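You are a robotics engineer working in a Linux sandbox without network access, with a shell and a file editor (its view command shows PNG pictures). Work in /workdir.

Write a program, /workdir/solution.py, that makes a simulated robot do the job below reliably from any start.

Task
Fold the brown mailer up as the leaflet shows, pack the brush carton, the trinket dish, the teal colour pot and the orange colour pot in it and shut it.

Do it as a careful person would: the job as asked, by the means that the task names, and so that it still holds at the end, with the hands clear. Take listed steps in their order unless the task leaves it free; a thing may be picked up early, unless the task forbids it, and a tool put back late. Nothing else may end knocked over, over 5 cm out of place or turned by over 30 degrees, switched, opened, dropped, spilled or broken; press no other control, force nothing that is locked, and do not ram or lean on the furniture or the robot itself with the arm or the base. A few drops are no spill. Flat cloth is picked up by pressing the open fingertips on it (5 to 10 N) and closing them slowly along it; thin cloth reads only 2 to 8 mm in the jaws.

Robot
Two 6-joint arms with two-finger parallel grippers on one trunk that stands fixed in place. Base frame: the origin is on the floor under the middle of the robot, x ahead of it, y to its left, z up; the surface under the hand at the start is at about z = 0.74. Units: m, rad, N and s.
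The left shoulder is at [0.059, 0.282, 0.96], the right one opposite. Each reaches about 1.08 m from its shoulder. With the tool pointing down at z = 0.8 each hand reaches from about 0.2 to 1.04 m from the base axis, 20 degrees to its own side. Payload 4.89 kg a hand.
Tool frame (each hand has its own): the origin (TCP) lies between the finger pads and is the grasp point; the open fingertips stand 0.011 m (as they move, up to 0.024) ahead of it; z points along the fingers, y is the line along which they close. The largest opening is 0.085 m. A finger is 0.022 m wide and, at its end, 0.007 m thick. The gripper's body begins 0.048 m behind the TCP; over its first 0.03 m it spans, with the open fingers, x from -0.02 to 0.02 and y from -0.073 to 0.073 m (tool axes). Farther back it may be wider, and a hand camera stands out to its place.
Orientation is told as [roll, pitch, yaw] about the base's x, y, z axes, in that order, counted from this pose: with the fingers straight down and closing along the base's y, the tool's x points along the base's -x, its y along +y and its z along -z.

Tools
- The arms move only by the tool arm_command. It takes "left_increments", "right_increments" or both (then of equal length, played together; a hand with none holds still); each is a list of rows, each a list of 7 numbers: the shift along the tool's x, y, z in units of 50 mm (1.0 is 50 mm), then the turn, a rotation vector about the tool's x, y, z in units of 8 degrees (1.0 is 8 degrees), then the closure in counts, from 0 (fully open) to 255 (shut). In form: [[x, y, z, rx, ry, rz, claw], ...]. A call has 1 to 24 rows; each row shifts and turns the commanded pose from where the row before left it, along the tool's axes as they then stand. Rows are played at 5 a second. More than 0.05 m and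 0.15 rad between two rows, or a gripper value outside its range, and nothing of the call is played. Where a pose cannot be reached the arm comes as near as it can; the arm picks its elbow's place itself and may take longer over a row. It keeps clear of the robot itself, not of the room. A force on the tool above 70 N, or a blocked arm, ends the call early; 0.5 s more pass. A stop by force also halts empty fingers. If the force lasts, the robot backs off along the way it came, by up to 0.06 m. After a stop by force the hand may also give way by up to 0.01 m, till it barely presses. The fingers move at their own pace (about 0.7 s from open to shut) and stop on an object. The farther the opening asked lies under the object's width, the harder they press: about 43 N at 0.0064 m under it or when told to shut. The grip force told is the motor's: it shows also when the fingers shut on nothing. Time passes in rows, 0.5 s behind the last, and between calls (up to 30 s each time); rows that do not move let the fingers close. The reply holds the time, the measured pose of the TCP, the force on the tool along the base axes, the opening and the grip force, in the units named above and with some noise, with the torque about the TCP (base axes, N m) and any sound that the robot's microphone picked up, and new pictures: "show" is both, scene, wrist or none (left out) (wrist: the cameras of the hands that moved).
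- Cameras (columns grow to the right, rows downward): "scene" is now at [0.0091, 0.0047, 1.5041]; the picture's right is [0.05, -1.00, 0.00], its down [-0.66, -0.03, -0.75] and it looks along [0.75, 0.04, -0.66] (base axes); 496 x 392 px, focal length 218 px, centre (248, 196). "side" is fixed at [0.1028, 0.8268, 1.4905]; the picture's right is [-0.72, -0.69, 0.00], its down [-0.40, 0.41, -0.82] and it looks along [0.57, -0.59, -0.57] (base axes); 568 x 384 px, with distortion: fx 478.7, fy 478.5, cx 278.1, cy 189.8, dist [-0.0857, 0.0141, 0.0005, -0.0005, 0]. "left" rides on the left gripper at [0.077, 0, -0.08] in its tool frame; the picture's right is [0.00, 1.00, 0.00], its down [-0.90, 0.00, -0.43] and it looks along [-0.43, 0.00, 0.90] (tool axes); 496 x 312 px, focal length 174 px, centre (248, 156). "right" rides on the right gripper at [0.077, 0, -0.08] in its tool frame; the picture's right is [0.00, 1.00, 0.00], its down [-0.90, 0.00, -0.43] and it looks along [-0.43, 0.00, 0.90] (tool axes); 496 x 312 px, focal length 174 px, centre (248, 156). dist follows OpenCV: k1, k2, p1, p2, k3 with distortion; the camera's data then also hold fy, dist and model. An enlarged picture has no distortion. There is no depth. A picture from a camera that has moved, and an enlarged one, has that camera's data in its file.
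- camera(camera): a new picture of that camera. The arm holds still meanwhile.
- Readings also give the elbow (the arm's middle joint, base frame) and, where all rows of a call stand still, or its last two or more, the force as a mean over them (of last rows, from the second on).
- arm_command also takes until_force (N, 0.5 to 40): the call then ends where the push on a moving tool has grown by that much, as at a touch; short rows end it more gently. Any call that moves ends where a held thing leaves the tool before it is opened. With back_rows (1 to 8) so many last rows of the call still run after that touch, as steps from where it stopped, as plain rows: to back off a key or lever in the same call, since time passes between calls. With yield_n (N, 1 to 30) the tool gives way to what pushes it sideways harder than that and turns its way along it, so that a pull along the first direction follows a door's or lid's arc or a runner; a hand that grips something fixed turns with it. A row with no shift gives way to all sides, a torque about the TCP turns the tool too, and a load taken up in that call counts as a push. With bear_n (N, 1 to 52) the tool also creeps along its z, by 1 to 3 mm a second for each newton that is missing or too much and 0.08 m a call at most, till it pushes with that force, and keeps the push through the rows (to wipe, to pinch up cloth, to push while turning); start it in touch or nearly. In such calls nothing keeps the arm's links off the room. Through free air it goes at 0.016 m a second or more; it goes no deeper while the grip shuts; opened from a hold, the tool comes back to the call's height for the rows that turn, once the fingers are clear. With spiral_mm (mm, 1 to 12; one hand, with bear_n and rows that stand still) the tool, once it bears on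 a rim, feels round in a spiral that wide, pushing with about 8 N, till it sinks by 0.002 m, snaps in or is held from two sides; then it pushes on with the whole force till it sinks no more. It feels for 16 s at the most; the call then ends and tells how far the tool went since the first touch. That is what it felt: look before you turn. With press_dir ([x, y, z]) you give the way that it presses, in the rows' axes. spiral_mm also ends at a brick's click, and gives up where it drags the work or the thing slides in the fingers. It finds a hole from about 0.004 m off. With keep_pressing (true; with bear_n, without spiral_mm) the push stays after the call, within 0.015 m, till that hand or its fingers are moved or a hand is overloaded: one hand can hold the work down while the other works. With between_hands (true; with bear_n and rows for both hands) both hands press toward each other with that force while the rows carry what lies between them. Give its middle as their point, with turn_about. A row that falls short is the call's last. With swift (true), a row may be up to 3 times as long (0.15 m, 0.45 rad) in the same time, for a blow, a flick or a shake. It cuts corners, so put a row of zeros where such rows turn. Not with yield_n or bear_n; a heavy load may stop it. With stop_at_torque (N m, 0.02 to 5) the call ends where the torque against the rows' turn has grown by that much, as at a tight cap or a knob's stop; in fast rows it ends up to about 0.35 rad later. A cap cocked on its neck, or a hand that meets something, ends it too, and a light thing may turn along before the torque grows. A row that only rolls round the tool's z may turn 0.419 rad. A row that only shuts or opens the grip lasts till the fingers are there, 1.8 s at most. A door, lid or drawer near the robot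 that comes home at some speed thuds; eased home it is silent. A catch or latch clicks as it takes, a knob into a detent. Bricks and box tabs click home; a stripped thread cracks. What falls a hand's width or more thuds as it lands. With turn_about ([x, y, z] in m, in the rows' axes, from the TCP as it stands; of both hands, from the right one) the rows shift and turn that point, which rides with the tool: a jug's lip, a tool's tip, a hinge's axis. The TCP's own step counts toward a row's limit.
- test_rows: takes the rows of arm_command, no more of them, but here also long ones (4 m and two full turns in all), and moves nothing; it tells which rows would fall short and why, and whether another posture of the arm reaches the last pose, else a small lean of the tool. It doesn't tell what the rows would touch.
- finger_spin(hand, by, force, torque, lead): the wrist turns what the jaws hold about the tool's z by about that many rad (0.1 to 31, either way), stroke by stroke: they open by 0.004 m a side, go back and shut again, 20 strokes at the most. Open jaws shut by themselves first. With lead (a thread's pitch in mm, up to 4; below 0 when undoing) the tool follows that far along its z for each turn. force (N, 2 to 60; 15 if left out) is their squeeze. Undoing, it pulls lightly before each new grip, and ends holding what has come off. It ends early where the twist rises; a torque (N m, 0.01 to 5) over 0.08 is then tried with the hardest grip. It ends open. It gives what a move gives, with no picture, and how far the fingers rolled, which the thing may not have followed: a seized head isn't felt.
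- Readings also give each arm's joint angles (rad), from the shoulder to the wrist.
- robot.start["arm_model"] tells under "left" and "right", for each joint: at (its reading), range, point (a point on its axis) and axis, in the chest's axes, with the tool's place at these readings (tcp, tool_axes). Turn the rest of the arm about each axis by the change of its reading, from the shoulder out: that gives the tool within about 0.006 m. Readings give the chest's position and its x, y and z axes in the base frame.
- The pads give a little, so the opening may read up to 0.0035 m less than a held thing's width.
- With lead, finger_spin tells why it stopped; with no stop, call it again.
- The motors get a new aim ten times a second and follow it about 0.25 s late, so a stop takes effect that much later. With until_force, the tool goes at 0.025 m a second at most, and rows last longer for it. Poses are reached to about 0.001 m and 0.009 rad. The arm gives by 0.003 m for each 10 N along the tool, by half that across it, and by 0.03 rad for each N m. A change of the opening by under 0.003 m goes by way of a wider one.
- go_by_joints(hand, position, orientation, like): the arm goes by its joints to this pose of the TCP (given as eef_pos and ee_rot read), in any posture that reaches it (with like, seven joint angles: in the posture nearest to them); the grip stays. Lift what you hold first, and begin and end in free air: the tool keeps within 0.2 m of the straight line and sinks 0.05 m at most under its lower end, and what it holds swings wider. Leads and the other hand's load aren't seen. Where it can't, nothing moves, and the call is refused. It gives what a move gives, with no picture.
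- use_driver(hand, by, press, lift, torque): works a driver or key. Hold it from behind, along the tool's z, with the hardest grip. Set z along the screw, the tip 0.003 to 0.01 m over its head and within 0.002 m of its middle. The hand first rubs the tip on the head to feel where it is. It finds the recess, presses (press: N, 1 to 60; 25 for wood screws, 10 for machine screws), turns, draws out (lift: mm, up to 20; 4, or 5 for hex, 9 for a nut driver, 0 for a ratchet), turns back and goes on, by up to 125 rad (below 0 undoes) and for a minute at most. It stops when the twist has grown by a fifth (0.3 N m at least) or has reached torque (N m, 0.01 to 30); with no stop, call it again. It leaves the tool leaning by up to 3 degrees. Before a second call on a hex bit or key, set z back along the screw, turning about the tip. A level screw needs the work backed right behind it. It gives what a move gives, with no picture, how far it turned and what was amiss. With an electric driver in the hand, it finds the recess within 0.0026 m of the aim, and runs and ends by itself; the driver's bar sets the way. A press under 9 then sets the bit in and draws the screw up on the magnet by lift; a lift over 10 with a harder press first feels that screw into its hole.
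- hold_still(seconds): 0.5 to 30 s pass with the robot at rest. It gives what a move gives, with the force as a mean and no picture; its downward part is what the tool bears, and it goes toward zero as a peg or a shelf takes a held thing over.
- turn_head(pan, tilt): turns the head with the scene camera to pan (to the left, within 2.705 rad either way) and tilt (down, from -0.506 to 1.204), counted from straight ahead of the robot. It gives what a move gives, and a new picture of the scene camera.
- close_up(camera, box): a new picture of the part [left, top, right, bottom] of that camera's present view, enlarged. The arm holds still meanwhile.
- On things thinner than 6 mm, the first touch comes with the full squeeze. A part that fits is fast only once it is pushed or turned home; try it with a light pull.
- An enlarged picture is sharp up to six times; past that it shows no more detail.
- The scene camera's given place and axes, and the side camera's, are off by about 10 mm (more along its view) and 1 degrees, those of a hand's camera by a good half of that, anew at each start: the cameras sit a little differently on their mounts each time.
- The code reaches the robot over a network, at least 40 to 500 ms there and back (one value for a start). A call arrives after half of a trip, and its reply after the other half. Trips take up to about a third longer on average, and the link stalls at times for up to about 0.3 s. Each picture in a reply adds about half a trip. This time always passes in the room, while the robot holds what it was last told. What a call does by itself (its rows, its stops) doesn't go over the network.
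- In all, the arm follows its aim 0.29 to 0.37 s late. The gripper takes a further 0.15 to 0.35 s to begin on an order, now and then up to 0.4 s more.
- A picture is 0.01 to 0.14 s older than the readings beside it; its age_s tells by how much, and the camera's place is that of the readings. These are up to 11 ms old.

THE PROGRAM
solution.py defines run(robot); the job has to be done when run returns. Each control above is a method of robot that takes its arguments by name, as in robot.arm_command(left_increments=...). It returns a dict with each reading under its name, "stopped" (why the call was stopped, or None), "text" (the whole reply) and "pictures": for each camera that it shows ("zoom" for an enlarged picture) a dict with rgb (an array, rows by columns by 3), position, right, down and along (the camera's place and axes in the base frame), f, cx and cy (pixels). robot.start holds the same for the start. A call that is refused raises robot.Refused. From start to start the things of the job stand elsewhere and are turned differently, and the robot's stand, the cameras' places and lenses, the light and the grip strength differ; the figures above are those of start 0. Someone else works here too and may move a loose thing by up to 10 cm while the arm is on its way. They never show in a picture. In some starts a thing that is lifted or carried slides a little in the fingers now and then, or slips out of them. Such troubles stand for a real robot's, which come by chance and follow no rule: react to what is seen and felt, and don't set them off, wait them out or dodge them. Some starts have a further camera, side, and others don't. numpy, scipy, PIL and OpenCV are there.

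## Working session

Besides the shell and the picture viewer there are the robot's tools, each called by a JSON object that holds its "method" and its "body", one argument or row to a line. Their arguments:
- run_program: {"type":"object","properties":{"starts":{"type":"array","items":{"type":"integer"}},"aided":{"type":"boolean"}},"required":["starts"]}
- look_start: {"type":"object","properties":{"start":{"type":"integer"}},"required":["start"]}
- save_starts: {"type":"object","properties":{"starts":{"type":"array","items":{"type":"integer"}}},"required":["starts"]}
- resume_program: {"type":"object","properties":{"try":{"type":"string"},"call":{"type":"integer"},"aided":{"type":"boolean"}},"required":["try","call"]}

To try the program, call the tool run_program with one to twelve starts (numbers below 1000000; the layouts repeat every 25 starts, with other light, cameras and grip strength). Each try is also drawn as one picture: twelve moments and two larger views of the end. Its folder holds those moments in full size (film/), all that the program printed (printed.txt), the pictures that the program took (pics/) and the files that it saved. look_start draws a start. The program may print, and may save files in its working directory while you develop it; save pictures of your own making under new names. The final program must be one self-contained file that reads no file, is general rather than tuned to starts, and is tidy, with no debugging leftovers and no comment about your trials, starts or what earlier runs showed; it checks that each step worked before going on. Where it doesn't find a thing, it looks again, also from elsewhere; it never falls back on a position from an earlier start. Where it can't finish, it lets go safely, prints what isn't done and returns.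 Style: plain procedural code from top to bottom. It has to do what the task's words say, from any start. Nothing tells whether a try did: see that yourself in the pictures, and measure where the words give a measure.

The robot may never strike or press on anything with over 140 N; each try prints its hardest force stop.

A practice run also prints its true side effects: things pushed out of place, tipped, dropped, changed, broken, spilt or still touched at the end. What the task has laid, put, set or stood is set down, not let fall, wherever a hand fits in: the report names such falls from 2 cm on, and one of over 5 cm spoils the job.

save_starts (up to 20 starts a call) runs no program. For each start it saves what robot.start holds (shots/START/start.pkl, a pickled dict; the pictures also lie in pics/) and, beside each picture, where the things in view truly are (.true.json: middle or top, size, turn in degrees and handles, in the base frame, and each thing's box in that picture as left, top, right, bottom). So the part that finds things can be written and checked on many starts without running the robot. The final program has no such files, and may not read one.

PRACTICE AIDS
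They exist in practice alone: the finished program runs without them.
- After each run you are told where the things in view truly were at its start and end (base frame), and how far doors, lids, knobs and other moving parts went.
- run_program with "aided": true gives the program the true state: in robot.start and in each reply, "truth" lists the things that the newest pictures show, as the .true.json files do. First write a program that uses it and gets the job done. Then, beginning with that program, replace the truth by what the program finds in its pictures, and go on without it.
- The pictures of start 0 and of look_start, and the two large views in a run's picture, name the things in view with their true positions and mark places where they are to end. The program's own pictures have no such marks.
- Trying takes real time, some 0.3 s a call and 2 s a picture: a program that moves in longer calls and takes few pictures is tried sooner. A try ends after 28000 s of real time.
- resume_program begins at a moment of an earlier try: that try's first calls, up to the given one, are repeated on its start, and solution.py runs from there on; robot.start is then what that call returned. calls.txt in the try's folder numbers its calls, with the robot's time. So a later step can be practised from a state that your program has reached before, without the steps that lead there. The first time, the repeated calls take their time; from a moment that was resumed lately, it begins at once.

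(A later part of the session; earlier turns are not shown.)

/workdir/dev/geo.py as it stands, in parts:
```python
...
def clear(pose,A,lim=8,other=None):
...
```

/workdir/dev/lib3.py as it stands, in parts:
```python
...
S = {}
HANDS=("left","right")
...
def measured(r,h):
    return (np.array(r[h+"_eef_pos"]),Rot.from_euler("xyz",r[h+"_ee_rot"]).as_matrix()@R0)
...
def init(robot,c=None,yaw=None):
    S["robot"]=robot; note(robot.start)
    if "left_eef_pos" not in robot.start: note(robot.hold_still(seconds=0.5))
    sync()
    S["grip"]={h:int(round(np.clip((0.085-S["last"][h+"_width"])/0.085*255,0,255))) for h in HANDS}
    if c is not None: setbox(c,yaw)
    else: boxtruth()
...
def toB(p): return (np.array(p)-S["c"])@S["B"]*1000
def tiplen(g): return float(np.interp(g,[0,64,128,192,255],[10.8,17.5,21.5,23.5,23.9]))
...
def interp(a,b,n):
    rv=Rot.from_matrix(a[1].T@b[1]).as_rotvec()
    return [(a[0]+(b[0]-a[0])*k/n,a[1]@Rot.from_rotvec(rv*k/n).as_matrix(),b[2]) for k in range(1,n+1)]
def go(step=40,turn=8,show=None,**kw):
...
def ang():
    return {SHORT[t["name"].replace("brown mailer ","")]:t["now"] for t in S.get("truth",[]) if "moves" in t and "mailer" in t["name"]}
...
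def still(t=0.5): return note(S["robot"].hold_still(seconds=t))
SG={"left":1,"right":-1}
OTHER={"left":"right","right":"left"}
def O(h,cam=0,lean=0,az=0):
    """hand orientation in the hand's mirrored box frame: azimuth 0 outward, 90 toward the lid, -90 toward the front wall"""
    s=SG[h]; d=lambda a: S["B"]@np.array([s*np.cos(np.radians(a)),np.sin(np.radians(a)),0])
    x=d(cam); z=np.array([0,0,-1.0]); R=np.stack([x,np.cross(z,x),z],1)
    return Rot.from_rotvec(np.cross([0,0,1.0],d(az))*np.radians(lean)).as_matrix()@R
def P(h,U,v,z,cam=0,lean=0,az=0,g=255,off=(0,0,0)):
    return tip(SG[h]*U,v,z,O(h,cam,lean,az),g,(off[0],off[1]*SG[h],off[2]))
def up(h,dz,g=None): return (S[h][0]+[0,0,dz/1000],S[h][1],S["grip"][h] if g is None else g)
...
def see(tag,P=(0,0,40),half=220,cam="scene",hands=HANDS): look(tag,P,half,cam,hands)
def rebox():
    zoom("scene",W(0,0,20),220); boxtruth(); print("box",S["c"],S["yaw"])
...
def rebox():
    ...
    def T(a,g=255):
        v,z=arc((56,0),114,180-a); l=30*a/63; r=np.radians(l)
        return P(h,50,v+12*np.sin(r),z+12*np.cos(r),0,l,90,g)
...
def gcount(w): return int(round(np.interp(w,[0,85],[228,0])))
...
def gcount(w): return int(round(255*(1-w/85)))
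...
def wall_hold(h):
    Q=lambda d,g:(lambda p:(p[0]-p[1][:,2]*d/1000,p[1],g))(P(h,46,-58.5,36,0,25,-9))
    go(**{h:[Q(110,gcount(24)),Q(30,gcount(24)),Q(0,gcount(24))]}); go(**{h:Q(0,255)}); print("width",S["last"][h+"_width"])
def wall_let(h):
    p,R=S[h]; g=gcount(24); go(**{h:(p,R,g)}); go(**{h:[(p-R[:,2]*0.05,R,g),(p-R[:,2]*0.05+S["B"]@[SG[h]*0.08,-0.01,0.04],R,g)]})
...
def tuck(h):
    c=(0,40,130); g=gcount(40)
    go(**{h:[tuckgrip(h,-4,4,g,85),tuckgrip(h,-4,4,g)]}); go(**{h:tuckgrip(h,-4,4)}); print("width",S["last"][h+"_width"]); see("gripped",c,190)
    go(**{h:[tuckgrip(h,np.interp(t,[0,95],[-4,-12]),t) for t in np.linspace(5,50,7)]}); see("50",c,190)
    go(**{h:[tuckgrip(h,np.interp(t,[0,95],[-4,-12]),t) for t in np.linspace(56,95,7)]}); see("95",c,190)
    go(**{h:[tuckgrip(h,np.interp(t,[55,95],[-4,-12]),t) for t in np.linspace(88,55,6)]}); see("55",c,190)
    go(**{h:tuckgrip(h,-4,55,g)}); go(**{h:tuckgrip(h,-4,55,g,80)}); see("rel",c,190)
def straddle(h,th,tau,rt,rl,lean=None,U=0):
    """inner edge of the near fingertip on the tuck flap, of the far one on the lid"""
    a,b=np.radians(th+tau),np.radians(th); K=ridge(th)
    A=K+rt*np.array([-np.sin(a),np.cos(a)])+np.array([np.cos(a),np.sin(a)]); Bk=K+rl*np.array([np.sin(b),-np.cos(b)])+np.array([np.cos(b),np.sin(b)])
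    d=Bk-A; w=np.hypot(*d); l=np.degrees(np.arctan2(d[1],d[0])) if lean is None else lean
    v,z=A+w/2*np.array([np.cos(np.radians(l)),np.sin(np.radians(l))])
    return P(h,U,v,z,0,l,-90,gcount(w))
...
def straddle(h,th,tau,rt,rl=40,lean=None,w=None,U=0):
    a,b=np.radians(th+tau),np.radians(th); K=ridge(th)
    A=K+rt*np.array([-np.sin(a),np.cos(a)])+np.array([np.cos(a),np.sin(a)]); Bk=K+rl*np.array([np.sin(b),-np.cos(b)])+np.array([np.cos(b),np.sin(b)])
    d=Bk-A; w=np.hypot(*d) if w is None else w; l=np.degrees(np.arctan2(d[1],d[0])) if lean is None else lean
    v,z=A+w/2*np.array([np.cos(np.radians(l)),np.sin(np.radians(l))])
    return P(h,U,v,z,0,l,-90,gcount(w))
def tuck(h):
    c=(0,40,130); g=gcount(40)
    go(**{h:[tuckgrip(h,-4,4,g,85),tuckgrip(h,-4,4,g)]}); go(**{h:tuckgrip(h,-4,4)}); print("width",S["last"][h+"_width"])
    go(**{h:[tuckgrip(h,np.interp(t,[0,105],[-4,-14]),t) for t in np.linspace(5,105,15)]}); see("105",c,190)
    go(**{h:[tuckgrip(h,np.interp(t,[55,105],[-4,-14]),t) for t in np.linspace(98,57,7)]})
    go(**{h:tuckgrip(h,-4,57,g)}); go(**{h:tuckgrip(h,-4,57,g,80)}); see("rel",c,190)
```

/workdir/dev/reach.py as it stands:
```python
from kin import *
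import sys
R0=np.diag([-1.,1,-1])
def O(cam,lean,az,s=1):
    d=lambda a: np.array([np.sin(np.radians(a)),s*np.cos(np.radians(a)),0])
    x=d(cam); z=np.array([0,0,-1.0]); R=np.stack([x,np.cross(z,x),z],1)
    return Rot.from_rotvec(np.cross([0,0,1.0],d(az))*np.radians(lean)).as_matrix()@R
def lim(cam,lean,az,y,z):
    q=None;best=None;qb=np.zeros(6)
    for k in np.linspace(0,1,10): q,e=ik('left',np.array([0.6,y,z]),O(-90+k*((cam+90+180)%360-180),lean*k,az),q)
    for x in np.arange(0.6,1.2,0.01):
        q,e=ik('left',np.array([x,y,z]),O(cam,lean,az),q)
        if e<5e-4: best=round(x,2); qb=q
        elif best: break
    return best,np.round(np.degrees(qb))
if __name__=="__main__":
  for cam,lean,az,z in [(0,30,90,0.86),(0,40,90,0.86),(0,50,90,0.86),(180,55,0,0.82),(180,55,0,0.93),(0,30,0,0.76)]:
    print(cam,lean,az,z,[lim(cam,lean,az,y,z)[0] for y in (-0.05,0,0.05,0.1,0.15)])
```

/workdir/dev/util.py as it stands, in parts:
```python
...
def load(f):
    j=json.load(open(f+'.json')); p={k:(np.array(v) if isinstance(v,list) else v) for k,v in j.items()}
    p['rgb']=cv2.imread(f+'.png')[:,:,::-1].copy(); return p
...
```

```bash
cd /workdir; grep -n "close_up" runs/031_start0/calls.txt | tail -14 | tr '\n' ';'; cat >> dev/lib3.py <<'EOF'
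def wingpush(h,t,extra=0,r=36,z=88,v0=62):
    a=np.radians(t); e=np.array([np.cos(a),-np.sin(a)]); n=np.array([np.sin(a),np.cos(a)])
    az=np.interp(t,[-35,0,45,90,175],[35,25,3,-10,-35]); l=50
    R=S["B"].T@O(h,-90,l,az); m=np.array([n[0]*SG[h],n[1],0]); d=1+11*abs(m@R[:,0])+7*abs(m@R[:,1])+extra
    U,v=np.array([82.2,v0])+r*e+d*n
    return P(h,U,v,z,-90,l,az)
def wing(h,top=178):
    c=(SG[h]*60,50,100)
    a=wingpush(h,0,10); hi=(a[0]-a[1][:,2]*0.06,a[1],255)
    go(**{h:[P(h,210,40,150,-90,40,10),hi,a]})
    go(**{h:[wingpush(h,t) for t in np.linspace(0,top,22)]}); still(3); see("wing",c,170)
    b=wingpush(h,70,8)
    go(**{h:[wingpush(h,t) for t in np.linspace(top,80,7)]+[b,(b[0]-b[1][:,2]*0.06,b[1],255)]}); see("rel",c,170)
def shut(h):
    c=(0,20,90); p=straddle(h,-5,55,24,0,0,70)
    go(**{h:[(p[0]+[0,0,0.05],p[1],p[2]),(p[0]+[0,0,0.012],p[1],p[2])]})
    go(**{h:[straddle(h,-3,70,28,0,0,70),straddle(h,0,92,32,0,0,70)]},step=10); see("down",c,190)
    wall_let(OTHER[h])
    for a in ((15,92,33,0,-5,65),(30,92,33,0,-15,60),(40,93,33,42),(50,96,31,41),(60,100,29,39),(66,100,27,38),(71,98,24,36),(76,96,19,34)):
        go(**{h:straddle(h,*a)},step=10); see(str(a[:2]),c,190)
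    go(**{h:up(h,0,gcount(60))}); go(**{h:up(h,60)}); see("off",c,190)
def brief(tag="",hands=HANDS):
    r=S["last"]; s=f"{tag} t{r['time_s']}"
    for h in hands:
        p,R=measured(r,h); s+=f" {h[0].upper()}{toB(p+R[:,2]*tiplen(S['grip'][h])/1000)} f{np.array(r.get(h+'_mean force',r[h+'_wrist_force']))@S['B']}"
    s+=" "+" ".join(f"{k}={v:.0f}" for k,v in sorted(ang().items()) if abs(v)>0.5 and (k in("B","Lid","Tk","Lwg","Rwg") or abs(v-90)>1.6))
    for t in S.get("truth",[]):
        if t["name"]=="brown mailer":
            d=toB(t["centre"])
            if abs(d[0])+abs(d[1])>2.9 or abs(t["yaw"]-S["yaw"])>1.5 or t["tilt"]: s+=f" box{d} {t['yaw']-S['yaw']:.0f} tilt{t['tilt']}"
    print(s)
EOF
cat dev/lib3.py - > solution.py <<'EOF'
def run(robot):
    init(robot,(0.7047,-0.001),-89.0); h="right"
    wall_hold("right"); wing("left")
    wall_let("right"); wall_hold("left"); wing("right"); rebox()
    go(right=[P(h,170,20,260,0,10,0),P(h,35,50,270,0,0,0,gcount(40))])
    tuck(h); shut(h)
EOF
```

```text
245:245 394.5 s close_up;256:256 412.6 s close_up;260:260 418.1 s close_up;261:261 418.3 s close_up;266:266 428.6 s close_up;268:268 430.9 s close_up;270:270 433.1 s close_up;272:272 435.4 s close_up;274:274 438.2 s close_up;281:281 453.2 s close_up;283:283 455.5 s close_up;285:285 457.8 s close_up;287:287 460.1 s close_up;289:289 462.9 s close_up;
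```

{"method": "resume_program", "body": {
  "try": "031_start0",
  "call": 261,
  "aided": true
}}

```text
start 0: the program ran to its end; ended at 510 s after 53 calls; force stops 0; side effects: none; picture: runs/033_start0/film.png
truly, at the start (base frame, m): brown mailer middle [0.752, 0.048, 0.741], turned -94.0 degrees; brush carton middle [0.725, 0.344, 0.749], turned -128.0 degrees; brown mailer inside top [0.756, 0.048, 0.742], turned -94.0 degrees; trinket dish middle [0.946, 0.316, 0.75], turned -110.0 degrees; colour pot middle [0.817, -0.344, 0.75], turned -179.0 degrees; colour pot middle [0.821, -0.221, 0.75], turned -159.0 degrees; brown mailer left inner wall middle [0.764, 0.224, 0.741], turned to 0.0 degrees (shut 90.0, open 0.0); brown mailer left wall top middle [0.762, 0.195, 0.741], turned to 0.0 degrees (shut 90.0, open 0.0); brown mailer left front ear middle [0.679, 0.167, 0.741], turned to -0.0 degrees (shut 90.0, open 0.0); brown mailer left outer wall middle [0.76, 0.166, 0.741], turned to -0.0 degrees (shut 90.0, open 0.0); brass thumb nut middle [0.83, 0.415, 0.746], turned -90.0 degrees; brown mailer left back ear middle [0.841, 0.155, 0.741], turned to 0.0 degrees (shut 90.0, open 0.0); letter d block middle [0.68, 0.505, 0.76], turned 94.0 degrees; letter a block middle [0.74, 0.505, 0.76], turned -85.0 degrees; brown mailer right inner wall middle [0.739, -0.128, 0.741], turned to 0.0 degrees (shut 90.0, open 0.0); brown mailer right wall top middle [0.741, -0.099, 0.741], turned to 0.0 degrees (shut 90.0, open 0.0)
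truly, at the end (base frame, m): brown mailer middle [0.717, 0.0, 0.741], turned -88.0 degrees; brush carton middle [0.75, 0.024, 0.751], turned -87.0 degrees; brown mailer inside top [0.721, 0.0, 0.742], turned -88.0 degrees; trinket dish middle [0.705, 0.02, 0.752], turned -87.0 degrees; colour pot middle [0.741, -0.047, 0.752], turned -176.0 degrees; colour pot middle [0.699, -0.05, 0.752], turned -156.0 degrees; brown mailer tuck flap middle [0.68, -0.001, 0.873], turned to 54.0 degrees (shut 90.0, open 0.0); brown mailer lid middle [0.741, 0.001, 0.835], turned to 47.6 degrees (shut 90.0, open 0.0); brown mailer left lid wing middle [0.722, 0.081, 0.823], turned to 94.3 degrees (shut 90.0, open 0.0); brown mailer right lid wing middle [0.728, -0.08, 0.823], turned to 96.7 degrees (shut 90.0, open 0.0); brown mailer front wall middle [0.659, -0.002, 0.768], turned to 86.0 degrees (shut 90.0, open 0.0); brown mailer left wall top middle [0.714, 0.089, 0.795], turned to 89.4 degrees (shut 90.0, open 0.0); brown mailer right wall top middle [0.72, -0.089, 0.795], turned to 88.6 degrees (shut 90.0, open 0.0); brown mailer left front ear middle [0.681, 0.088, 0.768], turned to 89.5 degrees (shut 90.0, open 0.0); brown mailer right front ear middle [0.687, -0.09, 0.768], turned to 89.5 degrees (shut 90.0, open 0.0); brown mailer left inner wall middle [0.714, 0.086, 0.769], turned to 89.9 degrees (shut 90.0, open 0.0)
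truly, parts that move: brown mailer left inner wall turns from 90 (shut) to 0 (open) degrees: 0 at the start, 0 to 89.9 on the way, 89.9 at the end; brown mailer left wall top turns from 90 (shut) to 0 (open) degrees: 0 at the start, 0 to 89.4 on the way, 89.4 at the end; brown mailer left front ear turns from 90 (shut) to 0 (open) degrees: -0 at the start, -0 to 89.5 on the way, 89.5 at the end; brown mailer left outer wall turns from 90 (shut) to 0 (open) degrees: -0 at the start, -0 to 89.5 on the way, 89.5 at the end; brown mailer left back ear turns from 90 (shut) to 0 (open) degrees: 0 at the start, 0 to 89.5 on the way, 89.4 at the end; brown mailer right inner wall turns from 90 (shut) to 0 (open) degrees: 0 at the start, 0 to 90.6 on the way, 90.6 at the end; brown mailer right wall top turns from 90 (shut) to 0 (open) degrees: 0 at the start, 0 to 88.6 on the way, 88.6 at the end; brown mailer right lid wing turns from 90 (shut) to 0 (open) degrees: 0.1 at the start, 0.1 to 167.3 on the way, 96.7 at the end
width 0.0022
wing t434.8 L[-46.3  47.8  88.5] f[-0.1 -0.8  0.3] R[ 44.3 -57.8  36.2] f[0.1 0.7 0.1] F=86 Lid=-4 Lwg=163
rel t438.1 L[-155.9   30.5  127. ] f[-0.2 -0.6  0.1] R[ 44.1 -57.9  36.1] f[ 0.9  0.3 -0.5] B=86 F=86 Lwg=94
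width 0.0019
wing t459.9 L[-46.3 -58.6  35.5] f[-0.5  0.8  0. ] R[46.4 49.1 89.7] f[ 0.3 -1.  -0.3] F=86 Lid=-4 Rwg=167
rel t463.0 L[-46.2 -58.8  35.5] f[-0.3  0.1  0. ] R[156.5  30.7 126.5] f[-0.3 -0.6  0.5] B=86 F=86 Lwg=94 Rwg=97
box [705.    0.1] -88.0
width 0.0022
105 t476.2 L[-46.  -58.3  35.9] f[-0.1  2.8  0.7] R[ 33.9  63.4 162.3] f[-0.1 -0.9 -0.1] F=86 Lid=-8 Lwg=94 Rwg=97 Tk=104
rel t481.5 L[-45.8 -58.7  35.6] f[ 0.4  1.  -0.3] R[ 34.4   2.6 214.9] f[0. 0. 0.] B=84 F=86 Lwg=94 Rwg=97 Tk=53
down t485.8 L[-46.  -58.5  35.4] f[-0.7  0.   0.3] R[ -0.4  62.9 166.3] f[0.4 0.5 1.9] F=86 Lid=8 Lwg=94 Rwg=97 Tk=86
(15, 92) t491.5 L[-146.9  -70.5  122.5] f[-0.4  0.2 -0.3] R[ -1.   32.9 151. ] f[0.2 0.3 0.9] B=84 Lid=16 Lwg=94 Rwg=97 Tk=92
(30, 92) t493.5 L[-146.8  -70.5  122.5] f[-0.1 -0.5  0.3] R[ -0.2   6.4 128. ] f[ 0.3 -0.2  0.9] B=84 F=86 Lid=28 Lwg=94 Rwg=97 Tk=94
(40, 93) t495.0 L[-146.9  -70.5  122.4] f[-0.4  0.  -0.1] R[ -1.4  -9.  113.8] f[-0.8  0.4  1.4] B=85 F=86 Lid=44 Lwg=94 Rwg=97 Tk=93 box[-1. -2.  1.] 0 tilt0
(50, 96) t497.4 L[-146.9  -70.5  122.5] f[-0.1 -0.1 -0.2] R[ -1.  -17.3 102.4] f[-0.1 -1.7  1.6] B=85 F=86 Lid=54 Lwg=94 Rwg=97 Tk=90
(60, 100) t500.4 L[-146.9  -70.5  122.5] f[-0.1 -0.3 -0.4] R[ -0.7 -22.1  88.4] f[-0.3 -0.9  0.7] F=86 Lid=67 Lwg=94 Rwg=97 Tk=79 box[0.4 9.  1. ] 0 tilt0
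(66, 100) t502.5 L[-146.9  -70.6  122.5] f[-0.3  0.  -0.3] R[ -0.5 -25.8  81.3] f[-0.2 -0.8  0.4] F=86 Lid=73 Lwg=94 Rwg=97 Tk=70 box[ 0.5 12.   1. ] 0 tilt0
(71, 98) t504.4 L[-146.8  -70.5  122.5] f[-0.3  0.2 -0.1] R[ -1.6 -28.5  75.3] f[ 0.5 -1.   0.9] F=86 Lid=78 Lwg=94 Rwg=97 Tk=66 box[ 0.5 12.   1. ] 0 tilt0
(76, 96) t506.3 L[-146.8  -70.5  122.5] f[-0.7 -0.2  0.3] R[ -1.6 -30.7  69.4] f[ 0.3 -0.7  0.8] F=86 Lid=82 Lwg=94 Rwg=97 Tk=60 box[ 0.5 12.   1. ] 0 tilt0
off t509.4 L[-146.8  -70.6  122.5] f[ 0.4 -0.5  0.3] R[ -0.5 -32.2 133.6] f[-0.5  0.2  0.6] F=86 Lid=48 Lwg=94 Rwg=97 Tk=54 box[ 0.5 12.   1. ] 0 tilt0
```

```bash
cd /workdir; cat dev/kin.py | head -40; cat > /tmp/t.py <<'EOF'
import sys; sys.path.insert(0,'/workdir/dev')
exec(open('/workdir/dev/geo.py').read())
import reach
A=dict(F=86,B=86,fe=90,be=90,ow=90,wt=90,iw=90,wg=92)
for cam,lean,az in ((-60,50,30),(-70,50,20),(-75,55,20),(-70,45,25),(110,45,20)):
    p=P("left",10,71,24,cam,lean,az)
    print(cam,lean,az,reach.lim(cam,lean,az,0.01,0.78))
    for a in ((30,92,33,0,-15,60),(50,96,31,41),(71,98,24,36)):
        print("  ",clear(p,dict(A,Lid=a[0]+4,Tk=a[1]),14,straddle("right",*a)))
EOF
cd dev; python3 /tmp/t.py; grep -n close_up ../runs/033_start0/calls.txt | tail -12 | tr '\n' ';'
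```

```text
import pickle,numpy as np
from scipy.spatial.transform import Rotation as Rot
M=pickle.load(open('/workdir/shots/0/start.pkl','rb'))['arm_model']
J=[0,1,3,4,5,6]
def fk(h,q):
    m=M[h]; R=np.eye(3); t=np.zeros(3); P=[];A=[]
    for k,j in enumerate(J):
        a=np.array(m['axis'][j]); a/=np.linalg.norm(a); p=np.array(m['point'][j])
        P.append(R@p+t+[0,0,.96]); A.append(R@a)
        Q=Rot.from_rotvec(a*(q[k]-m['at'][j])).as_matrix()
        t=t+R@(p-Q@p); R=R@Q
    return R@np.array(m['tcp'])+t+[0,0,.96],R@np.array(m['tool_axes']).T,np.array(P),np.array(A)
def ik(h,p,R,q=None):
    m=M[h]; q=np.array([m['at'][j] for j in J]) if q is None else q.copy()
    lo,hi=np.array([m['range'][j] for j in J]).T
    for i in range(80):
        x,Q,P,A=fk(h,q); e=np.r_[p-x,0.25*Rot.from_matrix(R@Q.T).as_rotvec()]
        if np.linalg.norm(e)<1e-4: break
        Jm=np.vstack([np.cross(A,x-P).T,0.25*A.T])
        d=np.linalg.solve(Jm.T@Jm+1e-4*np.eye(6),Jm.T@e)
        q=np.clip(q+d*min(1,0.3/np.abs(d).max()),lo,hi)
    return q,np.linalg.norm(e)
if __name__=='__main__':
    R0=np.diag([-1.,1,-1])
    for z in (0.764,0.9):
      for pitch in (20,0,-20,-40):
        out=[]
        for y in (-0.1,0,0.1,0.2,0.3,0.4):
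            q=None;best=None
            for x in np.arange(0.6,1.2,0.01):
                q,e=ik('left',np.array([x,y,z]),Rot.from_euler('y',pitch,degrees=True).as_matrix()@R0,q)
                if e<5e-4: best=round(x,2)
                elif best: break
            out.append(float(best or 0))
        print(z,pitch,out)
-60 50 30 (np.float64(0.85), array([  7.,  87.,   4.,  66.,  45., -33.]))
   B/pad:0 B/link:5 Lid/pad:12 Lid/link:6
   B/pad:0 B/link:5 Lid/pad:12 Lid/link:6
   B/pad:0 B/link:5 Lid/pad:12 Lid/link:6
-70 50 20 (np.float64(0.88), array([  7.,  82.,  17.,  83.,  42., -20.]))
   B/pad:0 B/link:0 Lid/pad:10 Lid/link:1 Lid/cam:9 Lwg/cam:9
   B/pad:0 B/link:0 Lid/pad:10 Lid/link:1
   B/pad:0 B/link:0 Lid/pad:10 Lid/link:1
-75 55 20 (np.float64(0.88), array([  6.,  84.,  13.,  78.,  37., -19.]))
   B/pad:1 B/link:2 B/palm:13 Lid/pad:12 Lid/link:2 Lid/palm:13 Lid/cam:12 Lwg/cam:12 table/link:22
   B/pad:1 B/link:2 B/palm:13 Lid/pad:12 Lid/link:2 Lid/palm:13 table/link:22
   B/pad:1 B/link:2 B/palm:13 Lid/pad:12 Lid/link:2 Lid/palm:13 table/link:22
-70 45 25 (np.float64(0.87), array([  8.,  83.,  12.,  78.,  48., -19.]))
   B/pad:0 B/link:3 Lid/pad:10 Lid/link:3 Lid/cam:5 Lwg/cam:6 hands:26
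   B/pad:0 B/link:3 Lid/pad:10 Lid/link:3
   B/pad:0 B/link:3 Lid/pad:10 Lid/link:3
110 45 20 (np.float64(0.89), array([  7.,  86.,   7.,  81.,  46., 162.]))
   B/pad:0 B/link:1 Lid/pad:9 Lid/link:0 hands:25
   B/pad:0 B/link:1 Lid/pad:9 Lid/link:1
   B/pad:0 B/link:1 Lid/pad:9 Lid/link:1
286:286 476.4 s close_up;290:290 481.7 s close_up;293:293 485.9 s close_up;297:297 491.6 s close_up;299:299 493.6 s close_up;301:301 495.1 s close_up;303:303 497.6 s close_up;305:305 500.6 s close_up;307:307 502.6 s close_up;309:309 504.6 s close_up;311:311 506.5 s close_up;314:314 509.5 s close_up;
```

```bash
cd /workdir; cat >> dev/lib3.py <<'EOF'
def backstop(h):
    Q=lambda U,v,z:P(h,U,v,z,-60,50,30)
    go(**{h:[P(h,200,0,130,-30,35,10),Q(150,100,90),Q(15,90,26)]}); go(**{h:Q(10,70,24)},step=6)
EOF
cat dev/lib3.py - > solution.py <<'EOF'
def run(robot):
    init(robot,(0.705,0.0001),-88.0); h="right"; c=(0,20,60)
    S["right"]=straddle(h,30,92,33,0,-15,60)[:2] if False else S["right"]
    backstop("left"); see("stop",c,190)
    for a in ((40,93,33,42),(50,96,31,41),(60,100,29,39),(66,100,27,38),(71,98,24,36),(76,96,19,34)):
        go(**{h:straddle(h,*a)},step=10); see(str(a[:2]),c,190)
    go(**{h:up(h,0,gcount(60))}); go(**{h:up(h,60)}); see("off",c,190)
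    go(left=[P("left",15,90,26,-60,50,30),P("left",150,100,90,-60,50,30)])
    go(right=[P(h,0,-35,125,-45),P(h,0,-35,100,-45)])
    for z in (80,65,58,55,53):
        go(right=P(h,0,-35,z,-45),step=5); see("press",c,150)
    still(5); go(right=P(h,0,-35,120,-45),step=10); see("off",c,150); still(10); see("later",c,150)
EOF
```

```text
(no output)
```

{"method": "resume_program", "body": {
  "try": "033_start0",
  "call": 299,
  "aided": true
}}

```text
start 0: the program ran to its end; ended at 547 s after 36 calls; force stops 0; side effects: none; picture: runs/034_start0/film.png
truly, at the start (base frame, m): brown mailer middle [0.752, 0.048, 0.741], turned -94.0 degrees; brush carton middle [0.725, 0.344, 0.749], turned -128.0 degrees; brown mailer inside top [0.756, 0.048, 0.742], turned -94.0 degrees; trinket dish middle [0.946, 0.316, 0.75], turned -110.0 degrees; colour pot middle [0.817, -0.344, 0.75], turned -179.0 degrees; colour pot middle [0.821, -0.221, 0.75], turned -159.0 degrees; brown mailer left inner wall middle [0.764, 0.224, 0.741], turned to 0.0 degrees (shut 90.0, open 0.0); brown mailer left wall top middle [0.762, 0.195, 0.741], turned to 0.0 degrees (shut 90.0, open 0.0); brown mailer left front ear middle [0.679, 0.167, 0.741], turned to -0.0 degrees (shut 90.0, open 0.0); brown mailer left outer wall middle [0.76, 0.166, 0.741], turned to -0.0 degrees (shut 90.0, open 0.0); brass thumb nut middle [0.83, 0.415, 0.746], turned -90.0 degrees; brown mailer left back ear middle [0.841, 0.155, 0.741], turned to 0.0 degrees (shut 90.0, open 0.0); letter d block middle [0.68, 0.505, 0.76], turned 94.0 degrees; letter a block middle [0.74, 0.505, 0.76], turned -85.0 degrees; brown mailer right inner wall middle [0.739, -0.128, 0.741],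 turned to 0.0 degrees (shut 90.0, open 0.0); brown mailer right wall top middle [0.741, -0.099, 0.741], turned to 0.0 degrees (shut 90.0, open 0.0)
truly, at the end (base frame, m): brown mailer middle [0.704, 0.0, 0.741], turned -88.0 degrees; brush carton middle [0.737, 0.024, 0.751], turned -87.0 degrees; brown mailer inside top [0.708, 0.0, 0.742], turned -88.0 degrees; trinket dish middle [0.69, 0.02, 0.752], turned -87.0 degrees; colour pot middle [0.727, -0.047, 0.752], turned -176.0 degrees; colour pot middle [0.685, -0.051, 0.752], turned -155.0 degrees; brown mailer lid middle [0.71, 0.0, 0.793], turned to 97.2 degrees (shut 90.0, open 0.0); brown mailer tuck flap middle [0.653, -0.002, 0.767], turned to 81.6 degrees (shut 90.0, open 0.0); brown mailer front wall middle [0.646, -0.002, 0.768], turned to 86.0 degrees (shut 90.0, open 0.0); brown mailer left wall top middle [0.7, 0.089, 0.795], turned to 89.4 degrees (shut 90.0, open 0.0); brown mailer right wall top middle [0.707, -0.089, 0.795], turned to 88.6 degrees (shut 90.0, open 0.0); brown mailer right lid wing middle [0.712, -0.08, 0.773], turned to 96.7 degrees (shut 90.0, open 0.0); brown mailer left lid wing middle [0.705, 0.081, 0.773], turned to 94.3 degrees (shut 90.0, open 0.0); brown mailer left front ear middle [0.667, 0.087, 0.768], turned to 89.5 degrees (shut 90.0, open 0.0); brown mailer right front ear middle [0.674, -0.09, 0.768], turned to 89.5 degrees (shut 90.0, open 0.0); brown mailer left inner wall middle [0.7, 0.086, 0.769], turned to 89.9 degrees (shut 90.0, open 0.0)
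truly, parts that move: brown mailer left inner wall turns from 90 (shut) to 0 (open) degrees: 0 at the start, 0 to 89.9 on the way, 89.9 at the end; brown mailer left wall top turns from 90 (shut) to 0 (open) degrees: 0 at the start, 0 to 89.4 on the way, 89.4 at the end; brown mailer left front ear turns from 90 (shut) to 0 (open) degrees: -0 at the start, -0 to 89.5 on the way, 89.5 at the end; brown mailer left outer wall turns from 90 (shut) to 0 (open) degrees: -0 at the start, -0 to 89.5 on the way, 89.5 at the end; brown mailer left back ear turns from 90 (shut) to 0 (open) degrees: 0 at the start, 0 to 89.5 on the way, 89.4 at the end; brown mailer right inner wall turns from 90 (shut) to 0 (open) degrees: 0 at the start, 0 to 90.6 on the way, 90.6 at the end; brown mailer right wall top turns from 90 (shut) to 0 (open) degrees: 0 at the start, 0 to 88.6 on the way, 88.6 at the end; brown mailer left lid wing turns from 90 (shut) to 0 (open) degrees: 0.8 at the start, 0.8 to 163.1 on the way, 94.3 at the end
stop t499.1 L[-11.4  69.7  24.1] f[-0.1  0.1 -0.5] R[ -0.2   6.3 127.7] f[-0.4  0.9  0.9] B=84 Lid=27 Lwg=94 Rwg=97 Tk=95
(40, 93) t501.9 L[-11.1  69.3  24. ] f[0.2 0.1 0.5] R[  0.1  -9.8 112.4] f[-0.  -1.2  2.2] B=84 Lid=44 Lwg=94 Rwg=97 Tk=95 box[ 1. -4.  1.] 0 tilt0
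(50, 96) t504.3 L[-11.2  69.4  24. ] f[-0.3  0.3  0.7] R[  0.1 -17.9 100.2] f[0.  0.8 1.5] B=85 F=86 Lid=55 Lwg=94 Rwg=97 Tk=94 box[ 1. -2.  1.] 0 tilt0
(60, 100) t506.5 L[-11.1  69.5  24. ] f[ 0.1  1.4 -0.4] R[ -0.7 -23.9  87.1] f[ 0.3 -1.8  1.5] B=85 F=86 Lid=66 Lwg=94 Rwg=97 Tk=96
(66, 100) t508.4 L[-11.2  69.5  23.9] f[ 0.1  1.3 -0.9] R[ -0.5 -27.4  79.7] f[ 0.6 -2.2  1.9] B=85 F=86 Lid=71 Lwg=94 Rwg=97 Tk=95
(71, 98) t510.3 L[-11.1  69.4  24. ] f[0.1 0.5 0. ] R[ -0.4 -29.7  73.6] f[-0.1 -0.6  0.4] B=85 F=86 Lid=76 Lwg=94 Rwg=97 Tk=95
(76, 96) t512.2 L[-11.1  69.3  24. ] f[-0.8 -0.2  1. ] R[ -0.2 -31.2  68.6] f[ 0.6 -0.4  0.8] B=85 F=86 Lid=81 Lwg=94 Rwg=97 Tk=97
off t515.3 L[-11.1  69.3  23.8] f[-0.3  0.3  0.3] R[ -0.3 -32.2 132. ] f[ 0.3  0.2 -0.4] B=85 F=86 Lid=81 Lwg=94 Tk=91
press t521.5 L[-150.4   99.4   89.2] f[-0.1  0.6  0.2] R[ -0.3 -35.3  80.3] f[ 0.5 -0.2  1.1] F=86 Lid=82 Lwg=94 Rwg=97 Tk=91
press t523.1 L[-150.4   99.4   89.2] f[ 0.5 -0.5 -0.3] R[ -0.4 -35.2  65. ] f[ 0.2  0.1 -0.4] F=86 Lid=90 Lwg=94 Rwg=97 Tk=87
press t524.6 L[-150.4   99.4   89.2] f[-0.2  1.1  0.4] R[ -0.5 -35.2  58.1] f[-0.1 -0.5  0.9] F=86 Lid=94 Lwg=94 Rwg=97 Tk=84
press t525.8 L[-150.4   99.4   89.2] f[-0.1  0.6  0.1] R[ -0.6 -35.1  55. ] f[-0.1  0.5  1.4] F=86 Lid=96 Lwg=94 Rwg=97 Tk=83
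press t527.0 L[-150.4   99.4   89.2] f[ 0.3 -0.1  0.5] R[ -0.7 -35.2  52.8] f[-0.4  0.8  0.5] F=86 Lid=97 Lwg=94 Rwg=97 Tk=82
off t535.2 L[-150.4   99.4   89.2] f[-0.6  0.3  1.2] R[ -0.2 -35.1 120. ] f[ 0.1 -0.8 -0.4] F=86 Lid=97 Lwg=94 Rwg=97 Tk=82
later t546.2 L[-150.4   99.4   89.2] f[-0. -0.  0.] R[ -0.3 -35.1 120.1] f[-0.1 -0.   0.1] F=86 Lid=97 Lwg=94 Rwg=97 Tk=82
```

View /workdir/runs/034_start0/film.png

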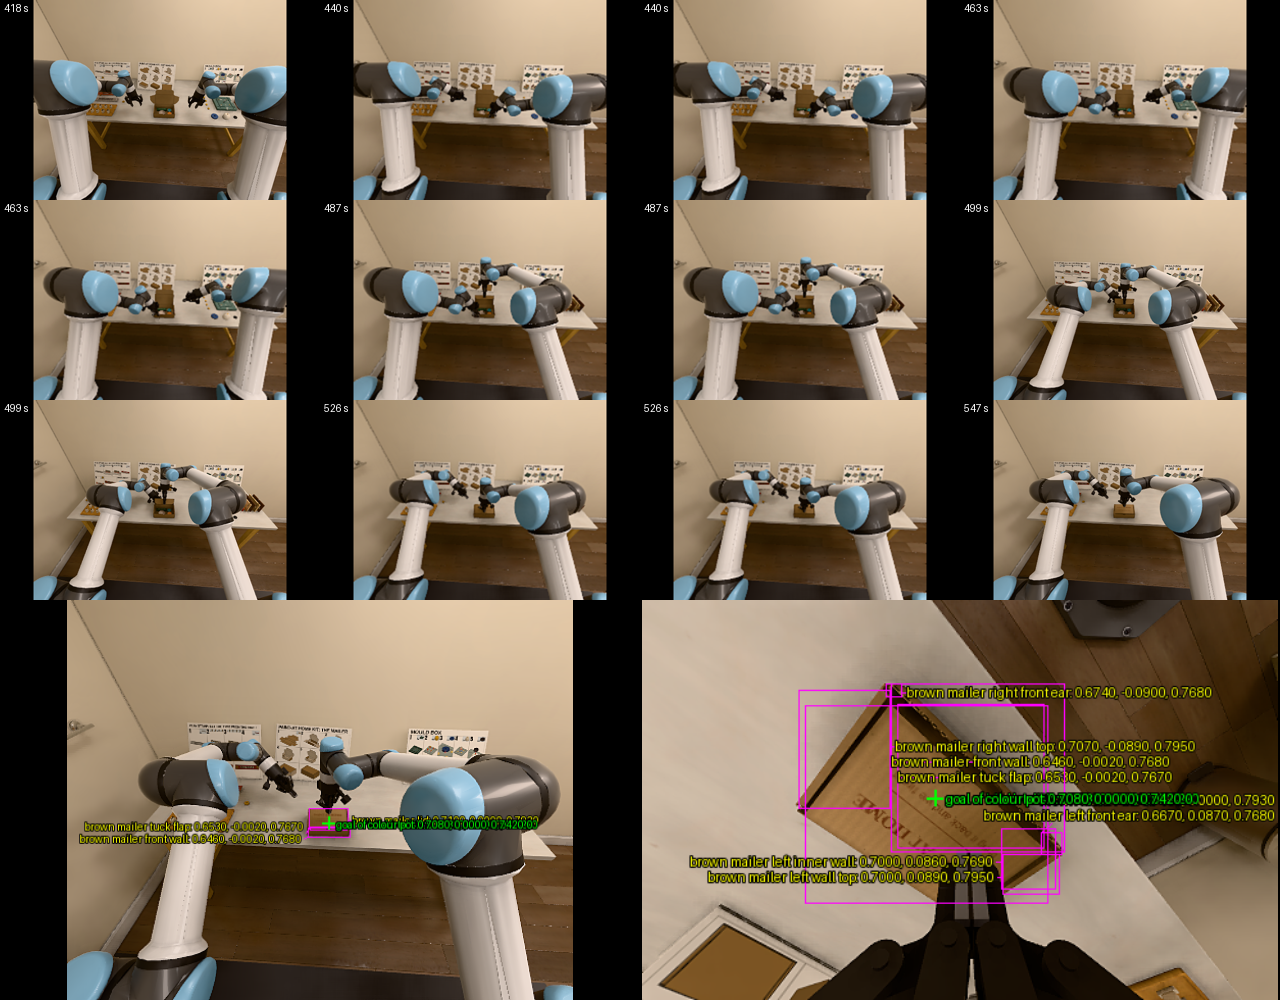

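```bash
cd /workdir; cat dev/util.py; cat > dev/lay.py <<'EOF'
import json,glob,numpy as np,cv2,pickle
def things(n):
    T=[]
    for f in sorted(glob.glob(f'/workdir/shots/{n}/pics/*.true.json')):
        j=json.load(open(f)); j=j if isinstance(j,list) else j['things']
        for t in j:
            k=(t['name'],tuple(t.get('centre',t.get('top',[0]))))
            if k not in [x[0] for x in T]: T.append((k,t))
    return [t for k,t in T]
half=[(0,-109.8),(88.3,-109.8),(116,-106.3),(140.8,-92.5),(140.8,-57),(149,-54),(202,-50),(202,50),(149,54),(140.8,57),(140.8,92.5),(116,106.3),(88,110),(112,122),(128.5,158),(128.5,198.5),(82,215),(78,220),(78,255),(66,267),(0,267)]
OUT=np.array(half+[(-u,v) for u,v in half[::-1]])/1000
if __name__=="__main__":
    ims=[]
    for n in range(20):
        im=np.full((270,400,3),255,np.uint8); px=lambda p:np.int32(np.stack([200-np.array(p)[...,1]*330,270-(np.array(p)[...,0]-0.45)*330],-1))
        for x in (0.6,0.7,0.8,0.9,1.0,1.1): cv2.line(im,(0,int(270-(x-0.45)*330)),(400,int(270-(x-0.45)*330)),(225,225,225))
        for y in np.arange(-.5,.6,.1): cv2.line(im,(int(200-y*330),0),(int(200-y*330),270),(225,225,225) if abs(y)>.01 else (150,150,150))
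        s=""
        for t in things(n):
            if 'centre' not in t or 'size' not in t: continue
            a=np.radians(t.get('yaw',0)); R=np.array([[np.cos(a),-np.sin(a)],[np.sin(a),np.cos(a)]]); c=np.array(t['centre'][:2])
            if t['name']=='brown mailer': cv2.polylines(im,[px(OUT@R.T+c)],True,(0,90,180),2); s=f"{n}: {c} {t['yaw']}"
            elif 'mailer' not in t['name']:
                col={'brush carton':(0,160,0),'trinket dish':(200,0,200),'colour pot':(0,0,255)}.get(t['name'],(90,90,90))
                cv2.fillPoly(im,[px(np.array([[1,1],[1,-1],[-1,-1],[-1,1]])*np.array(t['size'][:2])/2@R.T+c)],col)
        cv2.putText(im,s,(3,14),0,0.5,(0,0,0),1); cv2.rectangle(im,(0,0),(399,269),0); ims.append(im)
    cv2.imwrite('/workdir/view/m.png',np.vstack([np.hstack(ims[i:i+4]) for i in range(0,20,4)]))
EOF
python3 dev/lay.py
```

```text
import json,cv2,numpy as np
def load(f):
    j=json.load(open(f+'.json')); p={k:(np.array(v) if isinstance(v,list) else v) for k,v in j.items()}
    p['rgb']=cv2.imread(f+'.png')[:,:,::-1].copy(); return p
def proj(p,P):
    P=P-p['position']; d=P@p['along']
    return np.stack([p['cx']+p['f']*(P@p['right'])/d,p['cy']+p['f']*(P@p['down'])/d],-1)
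```

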